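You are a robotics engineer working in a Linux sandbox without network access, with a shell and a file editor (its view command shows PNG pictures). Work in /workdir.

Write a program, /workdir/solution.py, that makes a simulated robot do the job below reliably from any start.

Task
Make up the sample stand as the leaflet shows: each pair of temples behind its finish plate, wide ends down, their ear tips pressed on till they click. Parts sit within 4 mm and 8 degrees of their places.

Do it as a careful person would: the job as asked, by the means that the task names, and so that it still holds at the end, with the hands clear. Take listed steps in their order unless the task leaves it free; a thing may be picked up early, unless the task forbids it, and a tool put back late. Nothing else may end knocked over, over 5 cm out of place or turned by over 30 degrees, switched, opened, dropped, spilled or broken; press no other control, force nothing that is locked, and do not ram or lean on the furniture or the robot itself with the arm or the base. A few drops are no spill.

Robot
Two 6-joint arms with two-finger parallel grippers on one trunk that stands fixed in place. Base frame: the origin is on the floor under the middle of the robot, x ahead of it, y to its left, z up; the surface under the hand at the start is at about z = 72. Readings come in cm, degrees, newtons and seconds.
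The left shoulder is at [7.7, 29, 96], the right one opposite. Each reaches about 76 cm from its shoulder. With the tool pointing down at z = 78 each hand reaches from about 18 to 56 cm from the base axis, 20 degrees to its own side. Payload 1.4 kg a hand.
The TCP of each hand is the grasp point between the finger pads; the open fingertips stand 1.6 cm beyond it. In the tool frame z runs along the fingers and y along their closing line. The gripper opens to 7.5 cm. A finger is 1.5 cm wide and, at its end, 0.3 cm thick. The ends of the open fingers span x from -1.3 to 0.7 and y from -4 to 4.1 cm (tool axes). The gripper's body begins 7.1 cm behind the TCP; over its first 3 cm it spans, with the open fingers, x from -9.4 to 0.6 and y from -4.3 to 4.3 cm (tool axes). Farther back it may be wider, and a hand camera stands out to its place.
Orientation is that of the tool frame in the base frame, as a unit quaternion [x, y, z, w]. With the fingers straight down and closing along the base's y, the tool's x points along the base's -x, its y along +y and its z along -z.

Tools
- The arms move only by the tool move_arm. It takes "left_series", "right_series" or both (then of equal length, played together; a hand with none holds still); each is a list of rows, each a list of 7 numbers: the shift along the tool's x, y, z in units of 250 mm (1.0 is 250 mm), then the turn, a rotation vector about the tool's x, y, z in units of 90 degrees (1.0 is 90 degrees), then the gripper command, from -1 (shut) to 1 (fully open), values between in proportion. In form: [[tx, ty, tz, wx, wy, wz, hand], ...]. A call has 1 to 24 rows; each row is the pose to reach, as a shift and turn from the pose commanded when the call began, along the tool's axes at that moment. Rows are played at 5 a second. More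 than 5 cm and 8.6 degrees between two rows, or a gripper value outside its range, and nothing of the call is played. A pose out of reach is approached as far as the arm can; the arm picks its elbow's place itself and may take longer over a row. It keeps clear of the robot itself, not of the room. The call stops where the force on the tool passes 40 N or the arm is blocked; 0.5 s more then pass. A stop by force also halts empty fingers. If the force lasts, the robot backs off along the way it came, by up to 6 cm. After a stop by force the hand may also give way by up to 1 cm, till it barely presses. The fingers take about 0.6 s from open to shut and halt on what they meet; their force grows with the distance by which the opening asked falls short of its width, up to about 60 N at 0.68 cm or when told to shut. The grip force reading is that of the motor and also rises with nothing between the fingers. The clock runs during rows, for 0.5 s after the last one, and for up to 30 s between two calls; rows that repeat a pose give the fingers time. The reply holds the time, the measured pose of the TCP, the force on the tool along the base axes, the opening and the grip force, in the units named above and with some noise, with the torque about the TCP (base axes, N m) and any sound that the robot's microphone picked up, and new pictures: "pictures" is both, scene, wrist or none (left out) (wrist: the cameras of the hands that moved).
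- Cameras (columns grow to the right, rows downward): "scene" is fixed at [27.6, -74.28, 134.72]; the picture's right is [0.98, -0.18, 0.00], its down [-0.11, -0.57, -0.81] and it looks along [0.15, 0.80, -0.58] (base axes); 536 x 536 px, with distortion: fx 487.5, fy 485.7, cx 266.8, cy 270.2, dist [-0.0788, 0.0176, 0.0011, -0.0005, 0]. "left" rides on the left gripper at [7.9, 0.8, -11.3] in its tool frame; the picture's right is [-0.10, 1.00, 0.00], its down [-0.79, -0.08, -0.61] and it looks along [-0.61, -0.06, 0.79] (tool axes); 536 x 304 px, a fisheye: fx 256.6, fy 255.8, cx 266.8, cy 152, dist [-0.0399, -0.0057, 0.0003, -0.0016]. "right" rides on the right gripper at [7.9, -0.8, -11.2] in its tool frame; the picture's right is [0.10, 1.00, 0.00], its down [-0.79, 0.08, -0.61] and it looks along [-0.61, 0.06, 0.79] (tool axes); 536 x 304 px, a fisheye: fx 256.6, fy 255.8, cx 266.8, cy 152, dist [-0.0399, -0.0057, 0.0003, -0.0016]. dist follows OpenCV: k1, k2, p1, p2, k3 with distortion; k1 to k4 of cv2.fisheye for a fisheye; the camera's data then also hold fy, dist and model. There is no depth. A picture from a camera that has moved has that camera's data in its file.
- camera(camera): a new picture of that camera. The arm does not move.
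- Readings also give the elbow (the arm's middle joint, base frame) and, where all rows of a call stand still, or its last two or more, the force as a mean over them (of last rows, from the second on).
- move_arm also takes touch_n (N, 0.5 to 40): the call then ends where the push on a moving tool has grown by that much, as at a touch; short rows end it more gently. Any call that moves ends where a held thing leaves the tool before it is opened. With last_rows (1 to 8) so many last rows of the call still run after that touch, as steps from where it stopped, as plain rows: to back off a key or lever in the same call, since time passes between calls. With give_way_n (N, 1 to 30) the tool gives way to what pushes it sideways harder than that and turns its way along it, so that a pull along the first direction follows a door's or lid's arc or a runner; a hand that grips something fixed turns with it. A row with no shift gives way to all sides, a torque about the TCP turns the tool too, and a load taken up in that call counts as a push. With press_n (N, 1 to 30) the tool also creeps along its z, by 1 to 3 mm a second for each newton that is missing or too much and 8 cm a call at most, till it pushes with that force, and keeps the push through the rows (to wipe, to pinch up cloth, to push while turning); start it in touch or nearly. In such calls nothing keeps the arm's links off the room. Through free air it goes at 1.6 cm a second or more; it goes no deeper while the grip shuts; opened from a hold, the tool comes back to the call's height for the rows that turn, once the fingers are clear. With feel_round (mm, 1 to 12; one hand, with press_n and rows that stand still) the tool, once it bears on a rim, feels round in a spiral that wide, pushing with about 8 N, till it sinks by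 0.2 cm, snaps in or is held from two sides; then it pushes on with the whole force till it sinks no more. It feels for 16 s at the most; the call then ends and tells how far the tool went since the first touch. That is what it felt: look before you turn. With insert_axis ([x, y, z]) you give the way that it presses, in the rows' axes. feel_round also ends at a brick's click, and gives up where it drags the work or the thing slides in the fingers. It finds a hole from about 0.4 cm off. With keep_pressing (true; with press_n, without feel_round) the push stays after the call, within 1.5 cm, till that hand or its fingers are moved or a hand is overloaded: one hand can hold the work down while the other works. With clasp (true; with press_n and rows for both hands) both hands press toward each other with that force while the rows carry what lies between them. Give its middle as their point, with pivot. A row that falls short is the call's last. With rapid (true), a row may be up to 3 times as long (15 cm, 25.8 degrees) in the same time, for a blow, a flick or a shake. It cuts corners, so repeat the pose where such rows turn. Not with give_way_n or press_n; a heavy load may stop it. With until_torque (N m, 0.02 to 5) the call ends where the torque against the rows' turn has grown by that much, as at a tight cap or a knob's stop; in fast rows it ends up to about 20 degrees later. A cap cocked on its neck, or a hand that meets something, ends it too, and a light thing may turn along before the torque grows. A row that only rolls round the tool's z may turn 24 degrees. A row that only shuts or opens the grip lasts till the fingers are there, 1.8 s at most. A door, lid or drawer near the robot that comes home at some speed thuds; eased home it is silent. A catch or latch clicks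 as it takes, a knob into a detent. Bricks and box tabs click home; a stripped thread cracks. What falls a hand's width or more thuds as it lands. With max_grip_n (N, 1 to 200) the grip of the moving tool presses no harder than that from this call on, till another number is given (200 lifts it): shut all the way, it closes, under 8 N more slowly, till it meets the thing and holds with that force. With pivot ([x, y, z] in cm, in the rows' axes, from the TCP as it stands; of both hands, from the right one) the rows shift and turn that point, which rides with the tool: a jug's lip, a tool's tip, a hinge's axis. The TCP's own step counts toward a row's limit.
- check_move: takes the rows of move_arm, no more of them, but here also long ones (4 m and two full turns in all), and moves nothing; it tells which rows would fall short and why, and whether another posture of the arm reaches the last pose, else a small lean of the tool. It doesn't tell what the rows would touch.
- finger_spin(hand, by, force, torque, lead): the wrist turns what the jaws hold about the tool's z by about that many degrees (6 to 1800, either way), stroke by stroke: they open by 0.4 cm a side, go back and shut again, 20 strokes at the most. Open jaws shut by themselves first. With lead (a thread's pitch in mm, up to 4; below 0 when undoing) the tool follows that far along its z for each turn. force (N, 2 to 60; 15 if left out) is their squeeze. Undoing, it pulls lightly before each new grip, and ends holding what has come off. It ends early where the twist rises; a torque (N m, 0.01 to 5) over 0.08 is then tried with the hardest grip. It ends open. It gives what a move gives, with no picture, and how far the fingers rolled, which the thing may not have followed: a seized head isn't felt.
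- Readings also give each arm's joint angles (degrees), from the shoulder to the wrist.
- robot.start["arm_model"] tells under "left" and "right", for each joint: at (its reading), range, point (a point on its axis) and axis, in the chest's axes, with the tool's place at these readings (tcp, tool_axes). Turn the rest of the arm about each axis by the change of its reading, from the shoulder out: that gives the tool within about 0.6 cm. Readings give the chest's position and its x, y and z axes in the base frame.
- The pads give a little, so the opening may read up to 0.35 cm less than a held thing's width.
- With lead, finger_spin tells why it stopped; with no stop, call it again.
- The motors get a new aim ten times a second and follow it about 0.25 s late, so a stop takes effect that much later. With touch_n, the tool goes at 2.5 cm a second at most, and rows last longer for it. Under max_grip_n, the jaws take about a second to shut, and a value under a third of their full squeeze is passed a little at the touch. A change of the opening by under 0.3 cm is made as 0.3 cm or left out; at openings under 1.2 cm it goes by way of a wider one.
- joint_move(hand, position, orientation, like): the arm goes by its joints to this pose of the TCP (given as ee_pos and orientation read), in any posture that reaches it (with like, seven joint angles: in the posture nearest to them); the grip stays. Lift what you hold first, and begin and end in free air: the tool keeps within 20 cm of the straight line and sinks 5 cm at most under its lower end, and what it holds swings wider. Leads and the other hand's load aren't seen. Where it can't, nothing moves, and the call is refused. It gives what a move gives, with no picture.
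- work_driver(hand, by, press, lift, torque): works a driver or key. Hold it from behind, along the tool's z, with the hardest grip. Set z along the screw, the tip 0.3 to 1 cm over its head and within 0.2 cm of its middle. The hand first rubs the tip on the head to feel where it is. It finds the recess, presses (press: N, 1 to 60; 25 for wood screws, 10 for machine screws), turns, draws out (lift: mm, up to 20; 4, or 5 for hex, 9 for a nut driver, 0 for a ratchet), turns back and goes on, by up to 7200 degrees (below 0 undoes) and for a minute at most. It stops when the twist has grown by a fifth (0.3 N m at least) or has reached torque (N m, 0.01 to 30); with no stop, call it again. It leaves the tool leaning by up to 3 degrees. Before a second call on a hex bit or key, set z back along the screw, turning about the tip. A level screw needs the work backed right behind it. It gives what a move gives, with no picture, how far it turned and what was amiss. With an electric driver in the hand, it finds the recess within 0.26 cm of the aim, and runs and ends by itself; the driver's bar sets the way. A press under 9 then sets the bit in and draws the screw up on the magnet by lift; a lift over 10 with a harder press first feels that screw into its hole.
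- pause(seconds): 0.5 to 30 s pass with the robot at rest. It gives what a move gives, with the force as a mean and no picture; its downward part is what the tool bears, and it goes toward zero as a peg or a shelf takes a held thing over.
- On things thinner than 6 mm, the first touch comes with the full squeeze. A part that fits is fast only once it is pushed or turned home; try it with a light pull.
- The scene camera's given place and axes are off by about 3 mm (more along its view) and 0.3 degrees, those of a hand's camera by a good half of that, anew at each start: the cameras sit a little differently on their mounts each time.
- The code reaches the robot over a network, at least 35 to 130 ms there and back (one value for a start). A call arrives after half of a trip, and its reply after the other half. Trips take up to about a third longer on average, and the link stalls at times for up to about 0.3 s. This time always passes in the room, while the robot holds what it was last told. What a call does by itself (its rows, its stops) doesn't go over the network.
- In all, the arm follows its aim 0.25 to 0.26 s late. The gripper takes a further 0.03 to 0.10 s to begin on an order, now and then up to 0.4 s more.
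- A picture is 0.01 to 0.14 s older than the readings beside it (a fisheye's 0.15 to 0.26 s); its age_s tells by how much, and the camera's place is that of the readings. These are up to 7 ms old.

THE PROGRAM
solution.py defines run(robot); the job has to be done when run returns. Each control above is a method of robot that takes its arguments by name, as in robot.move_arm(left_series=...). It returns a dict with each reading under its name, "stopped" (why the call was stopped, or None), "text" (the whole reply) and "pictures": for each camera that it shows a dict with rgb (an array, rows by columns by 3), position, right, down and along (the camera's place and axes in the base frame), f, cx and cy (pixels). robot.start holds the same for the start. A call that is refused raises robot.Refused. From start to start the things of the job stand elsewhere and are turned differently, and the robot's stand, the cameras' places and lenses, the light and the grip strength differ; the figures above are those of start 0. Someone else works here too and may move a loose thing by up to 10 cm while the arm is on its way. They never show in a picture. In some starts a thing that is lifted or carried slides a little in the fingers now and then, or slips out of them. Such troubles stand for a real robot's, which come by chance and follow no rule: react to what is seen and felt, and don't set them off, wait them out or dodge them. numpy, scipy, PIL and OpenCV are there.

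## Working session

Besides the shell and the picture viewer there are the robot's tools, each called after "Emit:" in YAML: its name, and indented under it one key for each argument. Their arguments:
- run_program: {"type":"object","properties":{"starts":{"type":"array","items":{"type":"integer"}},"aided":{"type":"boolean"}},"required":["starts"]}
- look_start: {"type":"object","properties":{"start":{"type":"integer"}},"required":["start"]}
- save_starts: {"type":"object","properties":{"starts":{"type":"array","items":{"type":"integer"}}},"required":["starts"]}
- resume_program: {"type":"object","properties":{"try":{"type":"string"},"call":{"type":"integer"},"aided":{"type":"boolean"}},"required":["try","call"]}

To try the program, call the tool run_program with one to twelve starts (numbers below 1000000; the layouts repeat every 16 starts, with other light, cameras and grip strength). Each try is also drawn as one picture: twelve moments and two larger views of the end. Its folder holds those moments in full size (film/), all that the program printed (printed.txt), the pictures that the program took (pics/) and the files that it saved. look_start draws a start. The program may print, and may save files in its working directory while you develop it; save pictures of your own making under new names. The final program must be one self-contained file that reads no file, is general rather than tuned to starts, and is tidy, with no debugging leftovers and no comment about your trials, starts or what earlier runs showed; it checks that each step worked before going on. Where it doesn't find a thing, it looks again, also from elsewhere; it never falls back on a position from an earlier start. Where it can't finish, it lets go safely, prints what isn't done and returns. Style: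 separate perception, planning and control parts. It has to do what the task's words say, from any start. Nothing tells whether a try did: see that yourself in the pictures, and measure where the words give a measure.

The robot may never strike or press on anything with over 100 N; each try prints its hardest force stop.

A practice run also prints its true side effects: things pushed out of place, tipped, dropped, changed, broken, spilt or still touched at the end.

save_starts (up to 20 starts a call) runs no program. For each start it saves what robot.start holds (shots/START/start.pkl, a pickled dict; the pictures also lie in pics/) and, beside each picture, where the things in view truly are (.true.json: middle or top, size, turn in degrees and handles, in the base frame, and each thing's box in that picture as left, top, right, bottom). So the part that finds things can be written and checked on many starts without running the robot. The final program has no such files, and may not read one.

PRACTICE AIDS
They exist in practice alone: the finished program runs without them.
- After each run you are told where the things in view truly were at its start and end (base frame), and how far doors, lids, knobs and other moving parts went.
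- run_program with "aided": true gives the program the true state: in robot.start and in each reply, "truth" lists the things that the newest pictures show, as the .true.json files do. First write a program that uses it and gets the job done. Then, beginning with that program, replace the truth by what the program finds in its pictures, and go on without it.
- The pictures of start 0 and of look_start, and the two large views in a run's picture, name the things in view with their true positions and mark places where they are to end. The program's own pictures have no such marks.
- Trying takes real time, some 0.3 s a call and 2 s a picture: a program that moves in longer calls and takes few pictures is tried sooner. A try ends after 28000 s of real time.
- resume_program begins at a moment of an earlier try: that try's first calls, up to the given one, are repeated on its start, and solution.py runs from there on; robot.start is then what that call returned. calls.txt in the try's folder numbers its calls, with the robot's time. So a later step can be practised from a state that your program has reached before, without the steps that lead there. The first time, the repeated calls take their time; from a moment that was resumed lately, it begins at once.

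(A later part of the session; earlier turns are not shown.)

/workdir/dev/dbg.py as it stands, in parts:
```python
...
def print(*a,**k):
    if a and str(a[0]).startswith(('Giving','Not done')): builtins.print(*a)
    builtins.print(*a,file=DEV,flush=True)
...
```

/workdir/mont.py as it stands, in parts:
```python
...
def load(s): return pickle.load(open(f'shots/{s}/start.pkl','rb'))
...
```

Emit:
run_program:
  starts: [64,65,67,68,70,72,73,74,75,77,78,79]
  aided: true

```text
start 64: the program ran to its end; ended at 1535 s after 1104 calls; force stops 0; side effects: none; picture: runs/027_start64/film.png
truly, at the start (base frame, cm): sample stand middle [53.5, 2.6, 73.9], turned -85.0 degrees; gold finish plate middle [60.9, -21.5, 74.8], turned -84.0 degrees; gold temple middle [45.3, 30.0, 78.4], turned -67.0 degrees; gold temple middle [42.9, 25.5, 78.4], turned -67.0 degrees; nickel finish plate middle [56.9, -21.9, 74.8], turned -84.0 degrees; nickel temple middle [40.7, 31.5, 78.4], turned -67.0 degrees; nickel temple middle [47.8, 24.1, 78.4], turned -67.0 degrees; copper finish plate middle [61.4, -26.9, 74.8], turned -84.0 degrees; copper temple middle [44.1, 22.5, 78.4], turned -67.0 degrees; copper temple middle [44.1, 32.9, 78.4], turned -67.0 degrees; black finish plate middle [57.5, -27.3, 74.8], turned -84.0 degrees; black temple middle [46.6, 27.1, 78.4], turned -67.0 degrees; black temple middle [42.0, 28.6, 78.4], turned -67.0 degrees; brown ear tip middle [35.4, -23.6, 76.0], turned -56.0 degrees; brown ear tip middle [40.5, -24.0, 76.0], turned -56.0 degrees; blue ear tip middle [36.9, -18.7, 76.0], turned -56.0 degrees
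truly, at the end (base frame, cm): sample stand middle [53.5, 2.6, 73.9], turned -85.0 degrees; gold finish plate middle [50.0, 13.1, 75.6], turned -84.0 degrees; gold temple middle [55.2, 15.2, 79.2], turned -85.0 degrees; gold temple middle [55.5, 12.0, 79.2], turned -85.0 degrees; nickel finish plate middle [50.6, 6.0, 75.6], turned -85.0 degrees; nickel temple middle [55.7, 8.0, 79.2], turned -85.0 degrees; nickel temple middle [56.1, 4.9, 79.2], turned -85.0 degrees; copper finish plate middle [51.2, -1.2, 75.6], turned -86.0 degrees; copper temple middle [56.8, -2.3, 79.2], turned -85.0 degrees; copper temple middle [56.5, 0.9, 79.2], turned -85.0 degrees; black finish plate middle [51.9, -8.4, 75.6], turned -86.0 degrees; black temple middle [57.1, -6.3, 79.2], turned -85.0 degrees; black temple middle [57.4, -9.5, 79.2], turned -85.0 degrees; brown ear tip middle [55.5, 15.3, 84.4], turned -85.0 degrees; brown ear tip middle [55.8, 12.0, 84.4], turned -85.0 degrees; blue ear tip middle [55.8, 8.0, 84.4], turned -85.0 degrees

start 65: the program ran to its end; ended at 1314 s after 897 calls; force stops 0; side effects: none; picture: runs/027_start65/film.png
truly, at the start (base frame, cm): sample stand middle [48.6, 8.2, 73.9], turned -96.0 degrees; gold finish plate middle [54.0, -13.1, 74.8], turned -56.0 degrees; gold temple middle [46.7, 34.1, 78.4], turned -77.0 degrees; gold temple middle [43.5, 30.1, 78.4], turned -77.0 degrees; nickel finish plate middle [50.7, -15.4, 74.8], turned -56.0 degrees; nickel temple middle [42.4, 36.5, 78.4], turned -77.0 degrees; nickel temple middle [48.1, 27.9, 78.4], turned -77.0 degrees; copper finish plate middle [57.0, -17.6, 74.8], turned -56.0 degrees; copper temple middle [44.2, 27.0, 78.4], turned -77.0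 degrees; copper temple middle [46.0, 37.3, 78.4], turned -77.0 degrees; black finish plate middle [53.7, -19.8, 74.8], turned -56.0 degrees; black temple middle [47.4, 31.0, 78.4], turned -77.0 degrees; black temple middle [43.1, 33.3, 78.4], turned -77.0 degrees; brown ear tip middle [32.8, -12.7, 76.0], turned -97.0 degrees; brown ear tip middle [36.4, -16.3, 76.0], turned -97.0 degrees; blue ear tip middle [37.1, -10.0, 76.0], turned -97.0 degrees
truly, at the end (base frame, cm): sample stand middle [48.6, 8.2, 73.9], turned -96.0 degrees; gold finish plate middle [47.1, 19.3, 75.6], turned -96.0 degrees; gold temple middle [52.7, 20.3, 79.2], turned -96.0 degrees; gold temple middle [52.3, 17.1, 79.2], turned -96.0 degrees; nickel finish plate middle [46.4, 12.1, 75.6], turned -96.0 degrees; nickel temple middle [51.6, 9.9, 79.2], turned -96.0 degrees; nickel temple middle [52.0, 13.2, 79.2], turned -96.0 degrees; copper finish plate middle [45.7, 4.9, 75.6], turned -96.0 degrees; copper temple middle [51.3, 6.0, 79.2], turned -96.0 degrees; copper temple middle [51.0, 2.8, 79.2], turned -96.0 degrees; black finish plate middle [45.0, -2.3, 75.6], turned -96.0 degrees; black temple middle [50.6, -1.2, 79.2], turned -96.0 degrees; black temple middle [50.3, -4.3, 79.2], turned -96.0 degrees; brown ear tip middle [52.9, 20.3, 84.4], turned -96.0 degrees; brown ear tip middle [52.6, 17.1, 84.4], turned -96.0 degrees; blue ear tip middle [52.2, 13.1, 84.4], turned -96.0 degrees

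start 67: the program ran to its end; ended at 1349 s after 933 calls; force stops 0; side effects: ts plate gold is still touched; picture: runs/027_start67/film.png
truly, at the start (base frame, cm): sample stand middle [52.1, 5.8, 73.9], turned -90.0 degrees; gold finish plate middle [56.8, -17.2, 74.8], turned -114.0 degrees; gold temple middle [51.2, 33.4, 78.4], turned -85.0 degrees; gold temple middle [47.5, 29.9, 78.4], turned -85.0 degrees; nickel finish plate middle [53.1, -15.5, 74.8], turned -114.0 degrees; nickel temple middle [47.4, 36.3, 78.4], turned -85.0 degrees; nickel temple middle [51.8, 27.0, 78.4], turned -85.0 degrees; copper finish plate middle [54.5, -22.1, 74.8], turned -114.0 degrees; copper temple middle [47.8, 26.7, 78.4], turned -85.0 degrees; copper temple middle [51.0, 36.6, 78.4], turned -85.0 degrees; black finish plate middle [50.9, -20.4, 74.8], turned -114.0 degrees; black temple middle [51.5, 30.2, 78.4], turned -85.0 degrees; black temple middle [47.6, 33.1, 78.4], turned -85.0 degrees; brown ear tip middle [39.0, -17.2, 76.0], turned -98.0 degrees; brown ear tip middle [42.5, -21.0, 76.0], turned -98.0 degrees; blue ear tip middle [43.4, -14.6, 76.0], turned -98.0 degrees
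truly, at the end (base frame, cm): sample stand middle [52.1, 5.8, 73.9], turned -90.0 degrees; gold finish plate middle [27.3, -50.9, 96.4], turned -136.0 degrees; gold temple middle [54.8, 15.0, 79.2], turned -90.0 degrees; nickel finish plate middle [53.1, -15.5, 74.8], turned -114.0 degrees; nickel temple middle [54.4, 10.9, 79.2], turned -90.0 degrees; nickel temple middle [54.8, 7.8, 79.2], turned -89.0 degrees; copper finish plate middle [54.6, -22.1, 74.8], turned -114.0 degrees; copper temple middle [54.8, 3.7, 79.2], turned -90.0 degrees; copper temple middle [54.9, 0.6, 79.2], turned -90.0 degrees; black finish plate middle [50.9, -20.4, 74.8], turned -114.0 degrees; black temple middle [54.9, -3.4, 79.2], turned -90.0 degrees; black temple middle [54.9, -6.7, 79.2], turned -90.0 degrees; brown ear tip middle [54.1, 18.2, 84.4], turned -90.0 degrees; brown ear tip middle [55.1, 15.0, 84.4], turned -90.0 degrees; blue ear tip middle [54.2, 10.9, 84.4], turned -90.0 degrees; blue ear tip middle [55.0, 7.8, 84.4], turned -89.0 degrees
Not done: gold plate too many attempts failed
Giving up: too many attempts failed

start 68: the program ran to its end; ended at 1405 s after 1035 calls; force stops 0; side effects: none; picture: runs/027_start68/film.png
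truly, at the start (base frame, cm): sample stand middle [52.0, -3.5, 73.9], turned -103.0 degrees; gold finish plate middle [63.9, -25.4, 74.8], turned -84.0 degrees; gold temple middle [49.7, 21.9, 78.4], turned -121.0 degrees; gold temple middle [44.6, 21.2, 78.4], turned -121.0 degrees; nickel finish plate middle [59.9, -25.9, 74.8], turned -84.0 degrees; nickel temple middle [48.2, 26.5, 78.4], turned -121.0 degrees; nickel temple middle [46.4, 16.4, 78.4], turned -121.0 degrees; copper finish plate middle [64.5, -30.8, 74.8], turned -84.0 degrees; copper temple middle [42.9, 18.5, 78.4], turned -121.0 degrees; copper temple middle [51.4, 24.6, 78.4], turned -121.0 degrees; black finish plate middle [60.5, -31.2, 74.8], turned -84.0 degrees; black temple middle [48.0, 19.1, 78.4], turned -121.0 degrees; black temple middle [46.6, 23.8, 78.4], turned -121.0 degrees; brown ear tip middle [42.3, -26.9, 76.0], turned -113.0 degrees; brown ear tip middle [44.7, -31.4, 76.0], turned -113.0 degrees; blue ear tip middle [47.2, -25.5, 76.0], turned -113.0 degrees
truly, at the end (base frame, cm): sample stand middle [52.0, -3.5, 73.9], turned -103.0 degrees; gold finish plate middle [51.9, 7.6, 75.6], turned -103.0 degrees; gold temple middle [57.5, 8.0, 79.2], turned -103.0 degrees; gold temple middle [56.8, 4.9, 79.2], turned -103.0 degrees; nickel finish plate middle [50.3, 0.6, 75.6], turned -102.0 degrees; nickel temple middle [55.2, -2.1, 79.2], turned -103.0 degrees; nickel temple middle [55.9, 1.0, 79.2], turned -103.0 degrees; copper finish plate middle [48.7, -6.4, 75.6], turned -103.0 degrees; copper temple middle [54.4, -6.0, 79.2], turned -103.0 degrees; copper temple middle [53.4, -9.1, 79.2], turned -103.0 degrees; black finish plate middle [47.1, -13.4, 75.6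], turned -103.0 degrees; black temple middle [52.6, -13.0, 79.2], turned -103.0 degrees; black temple middle [52.1, -16.2, 79.2], turned -103.0 degrees; brown ear tip middle [57.8, 7.9, 84.4], turned -103.0 degrees; brown ear tip middle [57.1, 4.8, 84.4], turned -103.0 degrees; blue ear tip middle [55.5, -2.2, 84.4], turned -103.0 degrees

start 70: the program ran to its end; ended at 1970 s after 1428 calls; force stops 0; side effects: ts plate copper is still touched; picture: runs/027_start70/film.png
truly, at the start (base frame, cm): sample stand middle [41.4, 1.5, 73.9], turned 163.0 degrees; gold finish plate middle [53.1, -15.8, 74.8], turned -90.0 degrees; gold temple middle [51.1, 25.8, 78.4], turned -94.0 degrees; gold temple middle [46.9, 22.8, 78.4], turned -94.0 degrees; nickel finish plate middle [49.1, -15.8, 74.8], turned -90.0 degrees; nickel temple middle [47.7, 29.2, 78.4], turned -94.0 degrees; nickel temple middle [50.7, 19.4, 78.4], turned -94.0 degrees; copper finish plate middle [53.1, -21.2, 74.8], turned -90.0 degrees; copper temple middle [46.7, 19.6, 78.4], turned -94.0 degrees; copper temple middle [51.3, 29.0, 78.4], turned -94.0 degrees; black finish plate middle [49.1, -21.2, 74.8], turned -90.0 degrees; black temple middle [50.9, 22.6, 78.4], turned -94.0 degrees; black temple middle [47.5, 26.0, 78.4], turned -94.0 degrees; brown ear tip middle [35.3, -16.1, 76.0], turned -78.0 degrees; brown ear tip middle [39.9, -18.4, 76.0], turned -78.0 degrees; blue ear tip middle [38.5, -12.2, 76.0], turned -78.0 degrees
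truly, at the end (base frame, cm): sample stand middle [41.4, 1.5, 73.9], turned 163.0 degrees; gold finish plate middle [53.1, -15.8, 74.8], turned -90.0 degrees; gold temple middle [49.5, -3.4, 79.2], turned -17.0 degrees; gold temple middle [52.5, -4.7, 79.2], turned -17.0 degrees; nickel finish plate middle [49.1, -15.8, 74.8], turned -90.0 degrees; nickel temple middle [42.6, -1.8, 79.2], turned 163.0 degrees; copper finish plate middle [27.7, -52.1, 95.7], turned 137.0 degrees; copper temple middle [35.8, 0.7, 79.2], turned 163.0 degrees; copper temple middle [38.7, -0.6, 79.2], turned 163.0 degrees; black finish plate middle [31.8, 7.2, 75.6], turned 164.0 degrees; black temple middle [28.9, 2.8, 79.2], turned 163.0 degrees; black temple middle [32.0, 1.9, 79.2], turned 163.0 degrees; brown ear tip middle [52.4, -5.0, 84.4], turned 163.0 degrees; brown ear tip middle [49.6, -3.1, 84.4], turned 163.0 degrees; blue ear tip middle [45.8, -2.0, 84.4], turned 163.0 degrees; blue ear tip middle [42.5, -2.0, 84.4], turned 163.0 degrees
Not done: copper plate too many attempts failed
Giving up: too many attempts failed

start 72: the program ran to its end; ended at 1588 s after 1088 calls; force stops 0; side effects: none; picture: runs/027_start72/film.png
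truly, at the start (base frame, cm): sample stand middle [63.2, -2.8, 73.9], turned -85.0 degrees; gold finish plate middle [66.8, -26.3, 74.8], turned -71.0 degrees; gold temple middle [51.5, 22.8, 78.4], turned -86.0 degrees; gold temple middle [47.7, 19.4, 78.4], turned -86.0 degrees; nickel finish plate middle [63.1, -27.7, 74.8], turned -71.0 degrees; nickel temple middle [47.7, 25.8, 78.4], turned -86.0 degrees; nickel temple middle [51.9, 16.4, 78.4], turned -86.0 degrees; copper finish plate middle [68.6, -31.4, 74.8], turned -71.0 degrees; copper temple middle [47.9, 16.2, 78.4], turned -86.0 degrees; copper temple middle [51.3, 26.0, 78.4], turned -86.0 degrees; black finish plate middle [64.9, -32.8, 74.8], turned -71.0 degrees; black temple middle [51.7, 19.6, 78.4], turned -86.0 degrees; black temple middle [47.9, 22.6, 78.4], turned -86.0 degrees; brown ear tip middle [45.4, -17.1, 76.0], turned -67.0 degrees; brown ear tip middle [50.4, -18.5, 76.0], turned -67.0 degrees; blue ear tip middle [47.9, -12.6, 76.0], turned -67.0 degrees
truly, at the end (base frame, cm): sample stand middle [63.2, -2.8, 73.9], turned -85.0 degrees; gold finish plate middle [65.7, -25.4, 75.8], turned -115.0 degrees; gold temple middle [64.9, 9.8, 79.2], turned -85.0 degrees; gold temple middle [65.2, 6.6, 79.2], turned -85.0 degrees; nickel finish plate middle [60.3, 0.5, 75.6], turned -85.0 degrees; nickel temple middle [65.8, -0.5, 79.2], turned -85.0 degrees; nickel temple middle [65.5, 2.7, 79.2], turned -85.0 degrees; copper finish plate middle [60.9, -6.6, 75.6], turned -85.0 degrees; copper temple middle [66.5, -7.7, 79.2], turned -85.0 degrees; copper temple middle [66.2, -4.5, 79.2], turned -85.0 degrees; black finish plate middle [61.6, -13.8, 75.6], turned -86.0 degrees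; black temple middle [66.5, -11.7, 79.2], turned -85.0 degrees; black temple middle [67.1, -14.9, 79.2], turned -85.0 degrees; brown ear tip middle [65.1, 9.9, 84.4], turned -85.0 degrees; brown ear tip middle [65.4, 6.6, 84.4], turned -85.0 degrees; blue ear tip middle [66.1, -0.5, 84.4], turned -85.0 degrees
Not done: gold plate too many attempts failed

start 73: the program crashed; ended at 82 s after 31 calls; force stops 0; side effects: none; picture: runs/027_start73/film.png
truly, at the start (base frame, cm): sample stand middle [51.6, 12.2, 73.9], turned 52.0 degrees; gold finish plate middle [64.5, -9.6, 74.8], turned -77.0 degrees; gold temple middle [59.8, 37.8, 78.4], turned -104.0 degrees; gold temple middle [55.1, 35.6, 78.4], turned -104.0 degrees; nickel finish plate middle [60.6, -10.5, 74.8], turned -77.0 degrees; nickel temple middle [57.0, 41.7, 78.4], turned -104.0 degrees; nickel temple middle [58.2, 31.5, 78.4], turned -104.0 degrees; copper finish plate middle [65.7, -14.9, 74.8], turned -77.0 degrees; copper temple middle [54.4, 32.5, 78.4], turned -104.0 degrees; copper temple middle [60.5, 40.9, 78.4], turned -104.0 degrees; black finish plate middle [61.8, -15.8, 74.8], turned -77.0 degrees; black temple middle [59.0, 34.6, 78.4], turned -104.0 degrees; black temple middle [56.2, 38.6, 78.4], turned -104.0 degrees; brown ear tip middle [44.9, -10.5, 76.0], turned -103.0 degrees; brown ear tip middle [48.1, -14.5, 76.0], turned -103.0 degrees; blue ear tip middle [49.5, -8.3, 76.0], turned -103.0 degrees
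truly, at the end (base frame, cm): sample stand middle [51.6, 12.2, 73.9], turned 52.0 degrees; gold finish plate middle [64.5, -9.6, 74.8], turned -77.0 degrees; nickel finish plate middle [60.6, -10.5, 74.8], turned -77.0 degrees; nickel temple middle [57.0, 41.7, 78.4], turned -104.0 degrees; nickel temple middle [58.2, 31.5, 78.4], turned -104.0 degrees; copper finish plate middle [65.7, -14.9, 74.8], turned -77.0 degrees; copper temple middle [60.5, 40.9, 78.4], turned -104.0 degrees; black finish plate middle [61.8, -15.8, 74.8], turned -77.0 degrees; black temple middle [56.2, 38.6, 78.4], turned -104.0 degrees; brown ear tip middle [44.9, -10.5, 76.0], turned -103.0 degrees; brown ear tip middle [48.1, -14.5, 76.0], turned -103.0 degrees; blue ear tip middle [49.5, -8.3, 76.0], turned -103.0 degrees; blue ear tip middle [43.5, -16.8, 76.0], turned -103.0 degrees; green ear tip middle [45.6, -7.4, 76.0], turned -103.0 degrees; green ear tip middle [48.8, -11.4, 76.0], turned -103.0 degrees; red ear tip middle [47.4, -17.7, 76.0], turned -103.0 degrees
f.picture(), subjects).get(subjects[0])
           ~~~~~~~~~~~~~~~~^^^^^^^^^^^^^^^^^^^^^^^^^^
  File "solution.py", line 2126, in new
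    try: return old(*a,**k)
                ~~~^^^^^^^^
  File "solution.py", line 2097, in track
    ' '.join('%d/%d'%(100*sup[f].mean,sup[f].count) if f in sup else '-' for f in subjects[:3]),true_of(REC.last,s,W) if s else '')
                                                                                                ~~~~~~~^^^^^^^^^^^^^^
  File "solution.py", line 2072, in true_of
    c=apply(part.world,[0,0,part.kind.length/2]);T=[t for t in r.get('truth',[]) if part.colour in t['name'] and part.kind.name in t['name']]
                            ^^^^^^^^^^^^^^^^
AttributeError: 'NoneType' object has no attribute 'length'
Traceback (most recent call last):
  File "solution.py", line 2144, in run
    try: _run(REC)
         ~~~~^^^^^
  File "solution.py", line 2024, in run
    job.make_up()
    ~~~~~~~~~~~^^
  File "solution.py", line 2150, in make_up
    self.persist(self.face_stand);fails=0
    ~~~~~~~~~~~~^^^^^^^^^^^^^^^^^
  File "solution.py", line 1956, in persist
    return action(attempt)
  File "solution.py", line 1969, in face_stand
    self.hands[way[0]].slide_stand(*way[1:])
    ~~~~~~~~~~~~~~~~~~~~~~~~~~~~~~^^^^^^^^^^
  File "solution.py", line 2083, in new
    r=old(*a,**k)
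  File "solution.py", line 1726, in slide_stand
    self.look(stand)
    ~~~~~~~~~^^^^^^^
  File "solution.py", line 1588, in look
    return self.world.track(self.picture(), subjects).get(subjects[0])
           ~~~~~~~~~~~~~~~~^^^^^^^^^^^^^^^^^^^^^^^^^^
  File "solution.py", line 2126, in new
    try: return old(*a,**k)
                ~~~^^^^^^^^
  File "solution.py", line 2097, in track
    ' '.join('%d/%d'%(100*sup[f].mean,sup[f].count) if f in sup else '-' for f in subjects[:3]),true_of(REC.last,s,W) if s else '')
                                                                                                ~~~~~~~^^^^^^^^^^^^^^
  File "solution.py", line 2072, in true_of
    c=apply(part.world,[0,0,part.kind.length/2]);T=[t for t in r.get('truth',[]) if part.colour in t['name'] and part.kind.name in t['name']]
                            ^^^^^^^^^^^^^^^^
AttributeError: 'NoneType' object has no attribute 'length'

start 74: the program ran to its end; ended at 1290 s after 903 calls; force stops 0; side effects: none; picture: runs/027_start74/film.png
truly, at the start (base frame, cm): sample stand middle [48.1, 7.1, 73.9], turned -47.0 degrees; gold finish plate middle [58.1, -13.7, 74.8], turned -88.0 degrees; gold temple middle [51.4, 34.1, 78.4], turned -106.0 degrees; gold temple middle [46.7, 32.1, 78.4], turned -106.0 degrees; nickel finish plate middle [54.1, -13.9, 74.8], turned -88.0 degrees; nickel temple middle [48.8, 38.2, 78.4], turned -106.0 degrees; nickel temple middle [49.7, 28.0, 78.4], turned -106.0 degrees; copper finish plate middle [58.2, -19.1, 74.8], turned -88.0 degrees; copper temple middle [45.8, 29.1, 78.4], turned -106.0 degrees; copper temple middle [52.3, 37.2, 78.4], turned -106.0 degrees; black finish plate middle [54.2, -19.3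, 74.8], turned -88.0 degrees; black temple middle [50.5, 31.0, 78.4], turned -106.0 degrees; black temple middle [47.9, 35.1, 78.4], turned -106.0 degrees; brown ear tip middle [39.1, -15.5, 76.0], turned -118.0 degrees; brown ear tip middle [41.2, -20.2, 76.0], turned -118.0 degrees; blue ear tip middle [44.2, -14.6, 76.0], turned -118.0 degrees
truly, at the end (base frame, cm): sample stand middle [48.1, 7.1, 73.9], turned -47.0 degrees; gold finish plate middle [38.8, 13.3, 75.6], turned -47.0 degrees; gold temple middle [41.6, 18.0, 79.2], turned -47.0 degrees; gold temple middle [43.9, 15.8, 79.2], turned -47.0 degrees; nickel finish plate middle [43.7, 8.0, 75.6], turned -47.0 degrees; nickel temple middle [46.6, 12.8, 79.2], turned -47.0 degrees; nickel temple middle [48.8, 10.5, 79.2], turned -47.0 degrees; copper finish plate middle [48.6, 2.7, 75.6], turned -47.0 degrees; copper temple middle [51.2, 7.2, 79.2], turned -47.0 degrees; copper temple middle [53.3, 4.9, 79.2], turned 133.0 degrees; black finish plate middle [53.5, -2.6, 75.6], turned -48.0 degrees; black temple middle [58.5, -0.2, 79.2], turned 133.0 degrees; black temple middle [56.3, 2.2, 79.2], turned 133.0 degrees; brown ear tip middle [41.6, 18.0, 84.4], turned -47.0 degrees; brown ear tip middle [44.1, 16.0, 84.4], turned -47.0 degrees; blue ear tip middle [46.8, 13.0, 84.4], turned -47.0 degrees

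start 75: the program ran to its end; ended at 1486 s after 1052 calls; force stops 0; side effects: none; picture: runs/027_start75/film.png
truly, at the start (base frame, cm): sample stand middle [43.9, -3.6, 73.9], turned -83.0 degrees; gold finish plate middle [48.1, -26.6, 74.8], turned -92.0 degrees; gold temple middle [40.4, 24.3, 78.4], turned -101.0 degrees; gold temple middle [35.9, 21.9, 78.4], turned -101.0 degrees; nickel finish plate middle [44.1, -26.5, 74.8], turned -92.0 degrees; nickel temple middle [37.5, 28.1, 78.4], turned -101.0 degrees; nickel temple middle [39.2, 18.0, 78.4], turned -101.0 degrees; copper finish plate middle [47.9, -32.0, 74.8], turned -92.0 degrees; copper temple middle [35.3, 18.7, 78.4], turned -101.0 degrees; copper temple middle [41.0, 27.4, 78.4], turned -101.0 degrees; black finish plate middle [43.9, -31.9, 74.8], turned -92.0 degrees; black temple middle [39.8, 21.1, 78.4], turned -101.0 degrees; black temple middle [36.9, 25.0, 78.4], turned -101.0 degrees; brown ear tip middle [25.8, -18.4, 76.0], turned -61.0 degrees; brown ear tip middle [30.8, -19.2, 76.0], turned -61.0 degrees; blue ear tip middle [27.7, -13.6, 76.0], turned -61.0 degrees
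truly, at the end (base frame, cm): sample stand middle [43.9, -3.6, 73.9], turned -83.0 degrees; gold finish plate middle [40.1, 6.7, 75.6], turned -84.0 degrees; gold temple middle [45.7, 5.9, 79.2], turned -83.0 degrees; gold temple middle [45.3, 9.0, 79.2], turned -83.0 degrees; nickel finish plate middle [40.9, -0.3, 75.6], turned -84.0 degrees; nickel temple middle [45.7, 1.8, 79.2], turned -83.0 degrees; nickel temple middle [46.5, -1.3, 79.2], turned -83.0 degrees; copper finish plate middle [41.8, -7.6, 75.6], turned -84.0 degrees; copper temple middle [46.9, -5.3, 79.2], turned -83.0 degrees; copper temple middle [47.3, -8.5, 79.2], turned -83.0 degrees; black finish plate middle [42.6, -14.6, 75.6], turned -84.0 degrees; black temple middle [48.1, -15.6, 79.2], turned -83.0 degrees; black temple middle [47.8, -12.5, 79.2], turned -83.0 degrees; brown ear tip middle [45.9, 5.9, 84.4], turned -83.0 degrees; brown ear tip middle [45.6, 9.0, 84.4], turned -83.0 degrees; blue ear tip middle [45.4, 1.8, 84.4], turned -83.0 degrees

start 77: the program ran to its end; ended at 1284 s after 852 calls; force stops 0; side effects: ts plate gold is still touched; picture: runs/027_start77/film.png
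truly, at the start (base frame, cm): sample stand middle [54.7, 11.6, 73.9], turned -107.0 degrees; gold finish plate middle [63.9, -10.0, 74.8], turned -98.0 degrees; gold temple middle [55.9, 37.0, 78.4], turned -91.0 degrees; gold temple middle [51.9, 33.9, 78.4], turned -91.0 degrees; nickel finish plate middle [59.9, -9.5, 74.8], turned -98.0 degrees; nickel temple middle [52.4, 40.3, 78.4], turned -91.0 degrees; nickel temple middle [55.8, 30.6, 78.4], turned -91.0 degrees; copper finish plate middle [63.2, -15.4, 74.8], turned -98.0 degrees; copper temple middle [51.8, 30.7, 78.4], turned -91.0 degrees; copper temple middle [56.0, 40.2, 78.4], turned -91.0 degrees; black finish plate middle [59.2, -14.8, 74.8], turned -98.0 degrees; black temple middle [55.9, 33.8, 78.4], turned -91.0 degrees; black temple middle [52.3, 37.1, 78.4], turned -91.0 degrees; brown ear tip middle [47.5, -13.2, 76.0], turned -97.0 degrees; brown ear tip middle [51.1, -16.8, 76.0], turned -97.0 degrees; blue ear tip middle [51.9, -10.4, 76.0], turned -97.0 degrees
truly, at the end (base frame, cm): sample stand middle [54.7, 11.6, 73.9], turned -107.0 degrees; gold finish plate middle [26.9, -52.4, 96.2], turned -135.0 degrees; gold temple middle [60.0, 19.6, 79.2], turned -107.0 degrees; gold temple middle [60.9, 22.7, 79.2], turned -107.0 degrees; nickel finish plate middle [59.9, -9.5, 74.8], turned -98.0 degrees; nickel temple middle [58.0, 12.7, 79.2], turned -107.0 degrees; nickel temple middle [58.9, 15.8, 79.2], turned -107.0 degrees; copper finish plate middle [63.2, -15.4, 74.8], turned -98.0 degrees; copper temple middle [55.9, 5.8, 79.2], turned -107.0 degrees; copper temple middle [56.8, 8.9, 79.2], turned -107.0 degrees; black finish plate middle [59.2, -14.8, 74.8], turned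 -98.0 degrees; black temple middle [54.8, 2.0, 79.2], turned -107.0 degrees; black temple middle [53.7, -1.0, 79.2], turned -106.0 degrees; brown ear tip middle [61.2, 22.6, 84.4], turned -107.0 degrees; brown ear tip middle [60.3, 19.6, 84.4], turned -107.0 degrees; blue ear tip middle [59.1, 15.7, 84.4], turned -107.0 degrees
Not done: gold plate too many attempts failed
Giving up: too many attempts failed

start 78: the program ran to its end; ended at 1295 s after 964 calls; force stops 0; side effects: none; picture: runs/027_start78/film.png
truly, at the start (base frame, cm): sample stand middle [50.3, 2.8, 73.9], turned -82.0 degrees; gold finish plate middle [58.2, -22.7, 74.8], turned -90.0 degrees; gold temple middle [58.9, 28.0, 78.4], turned -116.0 degrees; gold temple middle [53.9, 26.9, 78.4], turned -116.0 degrees; nickel finish plate middle [54.2, -22.7, 74.8], turned -90.0 degrees; nickel temple middle [57.1, 32.5, 78.4], turned -116.0 degrees; nickel temple middle [56.1, 22.2, 78.4], turned -116.0 degrees; copper finish plate middle [58.2, -28.1, 74.8], turned -90.0 degrees; copper temple middle [52.5, 24.0, 78.4], turned -116.0 degrees; copper temple middle [60.3, 30.8, 78.4], turned -116.0 degrees; black finish plate middle [54.2, -28.1, 74.8], turned -90.0 degrees; black temple middle [57.5, 25.1, 78.4], turned -116.0 degrees; black temple middle [55.7, 29.6, 78.4], turned -116.0 degrees; brown ear tip middle [43.4, -22.2, 76.0], turned -99.0 degrees; brown ear tip middle [46.8, -26.0, 76.0], turned -99.0 degrees; blue ear tip middle [47.9, -19.7, 76.0], turned -99.0 degrees
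truly, at the end (base frame, cm): sample stand middle [50.3, 2.8, 73.9], turned -82.0 degrees; gold finish plate middle [46.2, 13.1, 75.6], turned -81.0 degrees; gold temple middle [51.8, 12.3, 79.2], turned -82.0 degrees; gold temple middle [51.3, 15.5, 79.2], turned -82.0 degrees; nickel finish plate middle [47.2, 6.0, 75.6], turned -81.0 degrees; nickel temple middle [52.8, 5.2, 79.2], turned -82.0 degrees; nickel temple middle [52.3, 8.4, 79.2], turned -82.0 degrees; copper finish plate middle [48.2, -1.2, 75.6], turned -82.0 degrees; copper temple middle [53.4, 1.3, 79.2], turned -82.0 degrees; copper temple middle [53.6, -2.0, 79.2], turned -82.0 degrees; black finish plate middle [49.3, -8.3, 75.6], turned -82.0 degrees; black temple middle [54.4, -5.9, 79.2], turned -82.0 degrees; black temple middle [54.9, -9.1, 79.2], turned -82.0 degrees; brown ear tip middle [51.6, 15.5, 84.4], turned -82.0 degrees; brown ear tip middle [52.0, 12.4, 84.4], turned -82.0 degrees; blue ear tip middle [52.6, 8.4, 84.4], turned -82.0 degrees

start 79: the program ran to its end; ended at 1995 s after 1358 calls; force stops 0; side effects: none; picture: runs/027_start79/film.png
truly, at the start (base frame, cm): sample stand middle [63.7, 2.1, 73.9], turned -93.0 degrees; gold finish plate middle [62.7, -20.1, 74.8], turned -102.0 degrees; gold temple middle [55.1, 29.2, 78.4], turned -83.0 degrees; gold temple middle [51.6, 25.5, 78.4], turned -83.0 degrees; nickel finish plate middle [58.8, -19.2, 74.8], turned -102.0 degrees; nickel temple middle [51.1, 31.9, 78.4], turned -83.0 degrees; nickel temple middle [55.9, 22.8, 78.4], turned -83.0 degrees; copper finish plate middle [61.6, -25.3, 74.8], turned -102.0 degrees; copper temple middle [52.0, 22.3, 78.4], turned -83.0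 degrees; copper temple middle [54.8, 32.3, 78.4], turned -83.0 degrees; black finish plate middle [57.7, -24.5, 74.8], turned -102.0 degrees; black temple middle [55.5, 26.0, 78.4], turned -83.0 degrees; black temple middle [51.5, 28.7, 78.4], turned -83.0 degrees; brown ear tip middle [42.3, -18.8, 76.0], turned -95.0 degrees; brown ear tip middle [46.0, -22.4, 76.0], turned -95.0 degrees; blue ear tip middle [46.6, -16.0, 76.0], turned -95.0 degrees
truly, at the end (base frame, cm): sample stand middle [63.7, 2.1, 73.9], turned -93.0 degrees; gold finish plate middle [61.7, 13.1, 75.6], turned -93.0 degrees; gold temple middle [66.8, 14.3, 79.2], turned -93.0 degrees; gold temple middle [66.7, 11.1, 79.2], turned -93.0 degrees; nickel finish plate middle [61.3, 5.8, 75.6], turned -93.0 degrees; nickel temple middle [66.7, 4.0, 79.2], turned -93.0 degrees; nickel temple middle [66.8, 7.1, 79.2], turned -93.0 degrees; copper finish plate middle [61.0, -1.4, 75.6], turned -93.0 degrees; copper temple middle [65.9, -3.2, 79.2], turned -93.0 degrees; copper temple middle [66.5, -0.1, 79.2], turned -93.0 degrees; black finish plate middle [60.6, -8.6, 75.6], turned -93.0 degrees; black temple middle [66.1, -7.3, 79.2], turned -93.0 degrees; black temple middle [65.9, -10.4, 79.2], turned -93.0 degrees; brown ear tip middle [66.5, 14.3, 84.4], turned -94.0 degrees; brown ear tip middle [66.7, 11.1, 84.4], turned -93.0 degrees; blue ear tip middle [67.1, 7.1, 84.4], turned -95.0 degrees
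```

```bash
cd /workdir; cp -r src dev/src_027; for s in 64 65 67 68 70 72 74 75 77 78 79; do echo "== $s"; grep -E 'Trying|Not done|DROP|NO VANT|Giving|SLIDE' runs/027_start$s/dev.txt | sort | uniq -c; echo "dips false: $(grep -c 'dip False' runs/027_start$s/dev.txt)"; done; ls runs/027_start64 | grep -v '^o[0-9]'
```

```text
== 64
      3 Trying again: the blue ear tip went past its temple
      1 Trying again: the brown ear tip went past its temple
      1 Trying again: the right hand does not reach that far
dips false: 3
== 65
dips false: 0
== 67
      1 Giving up: too many attempts failed
      1 Not done: gold plate too many attempts failed
      5 Trying again: the gold plate is not to be seen where it should be
dips false: 1
== 68
dips false: 5
== 70
      1 Giving up: too many attempts failed
      1 Not done: copper plate too many attempts failed
      1 Trying again: the black plate did not go in
      1 Trying again: the blue ear tip missed its temple
      2 Trying again: the blue ear tip went past its temple
      5 Trying again: the copper plate did not go in
      1 Trying again: the left arm fell short
dips false: 23
== 72
      1 Not done: gold plate too many attempts failed
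      3 Trying again: no gold plate can be brought to its place
      1 Trying again: stopped in row 10 (right hand): the held thing left the tool; the commanded pose is now the measured one
      1 Trying again: the blue ear tip missed its temple
      1 Trying again: the gold plate has left the fingers
      1 Trying again: the left hand does not reach that far
      1 [919 1366s] DROP gold plate 0.0 [{'name': 'gold finish plate', 'centre': [65.8, -25.3, 75.8], 'size': [4.0, 0.3, 3.2], 'yaw': -117.0, 'tilt': 73, 'foot_top_z': [73.4, 78.1]}]
dips false: 0
== 74
dips false: 1
== 75
      1 Trying again: the right hand does not reach that far
      1 [806 1152s] NO VANTAGE
dips false: 4
== 77
      1 Giving up: too many attempts failed
      1 Not done: gold plate too many attempts failed
      1 Trying again: the blue ear tip went past its temple
      1 Trying again: the gold plate did not go in
      4 Trying again: the gold plate is not to be seen where it should be
      1 [803 1199s] NO VANTAGE
dips false: 4
== 78
      1 Trying again: the blue ear tip went past its temple
      1 Trying again: the nickel temple does not go home
dips false: 1
== 79
      2 Trying again: the gold plate is not to be seen where it should be
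      4 Trying again: the left hand does not reach that far
dips false: 3
calls.txt
dev.txt
film
film.png
log.pkl
pics
printed.txt
solution.py
```

View /workdir/runs/027_start64/film.png

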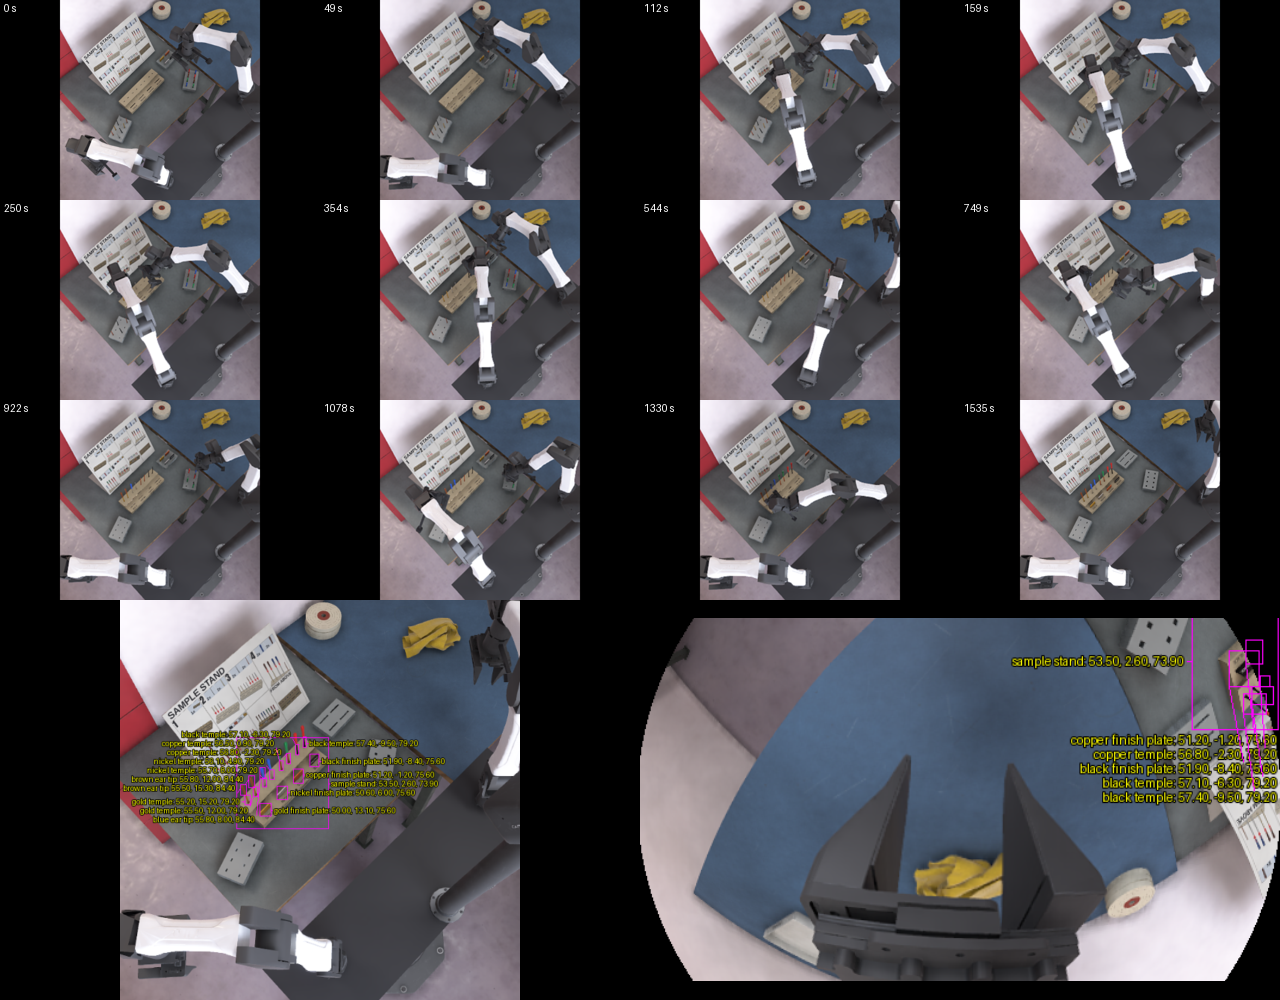

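```bash
cd /workdir && cat > fin.py <<'EOF'
"""final truth offsets in stand frame: python fin.py RUN"""
import glob,sys,pickle,numpy as np
np.set_printoptions(precision=1,suppress=True,linewidth=200)
COL=dict(gold=-10.8,nickel=-3.6,copper=3.6,black=10.8,brown=-10.8,blue=-3.6,green=3.6,red=10.8)
for d in sorted(glob.glob('runs/%s*'%sys.argv[1])):
    last={};S=None
    with open(d+'/log.pkl','rb') as f:
        while True:
            try: e=pickle.load(f)
            except Exception: break
            T=e.get('r',{}).get('truth') if isinstance(e.get('r'),dict) else None
            if not T: continue
            s=[t for t in T if t['name']=='sample stand']
            if s: S=s[0]
            if not S: continue
            a=np.radians(S['yaw']);R=np.array([[np.cos(a),-np.sin(a),0],[np.sin(a),np.cos(a),0],[0,0,1]])
            for t in T:
                c=t['name'].split()[0]
                if c not in COL: continue
                p=(np.array(t['centre'])-S['centre'])@R
                if abs(p[0]-COL[c])<2.6 and abs(p[1])<4 and p[2]<11:
                    x=COL[c]+(0 if 'plate' in t['name'] else 1.6*np.sign(p[0]-COL[c]))
                    last[t['name'].split()[-1],round(x,1)]=(10*(p-(x,-2.6 if 'plate' in t['name'] else 2.6,dict(plate=1.7,temple=5.3,tip=10.5)[t['name'].split()[-1]])),t['tilt'])
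    print(d)
    for k in('temple','tip','plate'):
        print('  %6s'%k,' '.join('%3.0f,%2.0f,%1.0f/%d'%(*v[0],v[1]) for kk,v in sorted(last.items()) if kk[0]==k))
EOF
python fin.py 027
```

```text
runs/027_start64
  temple  -0, 2,-0/3   0, 2,-0/3   0, 1,-0/0  -1, 2,-0/3  -0, 2,-0/3  -0, 3,-0/3  -0, 2,-0/3  -0, 2,-0/3
     tip  -1, 5,0/3   0, 5,0/3   0, 2,0/0
   plate   0, 0,-0/0  -0, 0,-0/0  -0,-0,-0/0   0, 0,-0/0
runs/027_start65
  temple  -1, 2,-0/3  -0, 1,-0/3  -1, 3,-0/3  -0, 2,-0/2  -1, 3,-0/3  -1, 4,-0/3  -1, 4,-0/3  -1, 4,-0/3
     tip  -1, 4,0/3  -1, 4,0/3  -0, 5,0/3  -0, 3,0/2
   plate  -1,-1,-0/0  -0, 0,-0/0  -0, 1,-0/0   0, 1,-0/0
runs/027_start67
  temple   0,-3,-0/3   0, 1,-0/3   1,-3,-0/3   0, 1,-0/2   1, 1,-0/2   0, 2,-0/2  -0, 2,-0/2   1, 2,-0/2
     tip   0,-6,0/3   0, 4,0/3   1,-5,0/3   0, 3,0/2   1, 3,0/2
   plate   4,-3,64/1
runs/027_start68
  temple  -0, 2,-0/3  -1, 2,-0/3  -1, 2,-0/3  -1, 2,-0/3  -1, 3,-0/3  -1, 0,-0/0  -1, 1,-0/0  -0, 4,-0/3
     tip  -0, 5,0/3  -0, 5,0/3  -1, 5,0/3
   plate   0, 0,-0/0  -0, 0,-0/0  -0, 0,-0/0  -1, 1,-0/0
runs/027_start70
  temple  -0, 1,-0/3   0,-3,-0/3  -0,-2,-0/3  -1, 2,-0/3  -0, 2,-0/3  -1,-2,-0/3  -1,-2,-0/3  -1,-2,-0/3
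     tip  -0, 4,0/3   0,-6,0/3  -0,-5,0/3  -1, 4,0/3
   plate   3, 7,44/2   0,-0,-0/0
runs/027_start72
  temple  -0, 2,-0/3   0, 2,-0/3  -1, 2,-0/3  -1, 2,-0/3  -0, 2,-0/3  -0, 3,-0/3  -0,-1,-0/1  -0, 2,-0/3
     tip  -1, 4,0/3   0, 4,0/3  -0, 5,0/3
   plate   1,-0,-0/0  -0,-0,-0/0   0, 0,-0/0
runs/027_start73
  temple 
     tip 
   plate 
runs/027_start74
  temple  -0, 1,-0/0  -0, 3,-0/3   0, 2,-0/3  -0, 2,-0/3   0,-3,-0/3  -0,-3,-0/3  -0, 1,-0/2   0, 0,-0/1
     tip  -0, 1,0/0  -0, 5,0/3  -0, 5,0/3  -0, 5,0/3
   plate  -1, 0,-0/0  -1,-0,-0/0  -0,-0,-0/0  -0,-1,-0/0
runs/027_start75
  temple   1, 3,-0/3  -0, 3,-0/3   1,-2,-0/3   0, 3,-0/3   1, 2,-0/3   1, 2,-0/3   1, 2,-0/3   0, 1,-0/2
     tip   1, 6,0/3   0, 5,0/3   0,-5,0/3   0, 4,0/2
   plate   1, 1,-0/0  -0, 0,-0/0   1, 0,-0/0  -0,-0,-0/0
runs/027_start77
  temple  -0, 1,-0/3  -0, 1,-0/3  -0, 2,-0/3  -0, 2,-0/3  -0, 2,-0/3  -0, 2,-0/3  -0, 3,-0/3  -1, 1,-0/1
     tip  -0, 4,0/3  -1, 4,0/3  -0, 4,0/3
   plate 
runs/027_start78
  temple  -0, 2,-0/3   0, 2,-0/3  -1, 2,-0/3  -0, 2,-0/3  -1, 3,-0/3   0,-0,-0/0  -0, 2,-0/3   0, 3,-0/3
     tip   0, 5,0/3  -1, 4,0/3  -0, 5,0/3
   plate   0,-0,-0/0  -0,-0,-0/0   1,-0,-0/0   1, 1,-0/0
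runs/027_start79
  temple   1,-1,-0/3   1,-1,-0/0   0, 2,-0/3  -1, 3,-0/3   1, 3,-0/3  -0,-1,-0/3   1, 3,-0/3  -0, 3,-0/3
     tip   1,-4,0/3   1,-1,0/0   0, 5,0/3
   plate  -1, 0,-0/0   0, 0,-0/0   0, 1,-0/0   0, 1,-0/0
```

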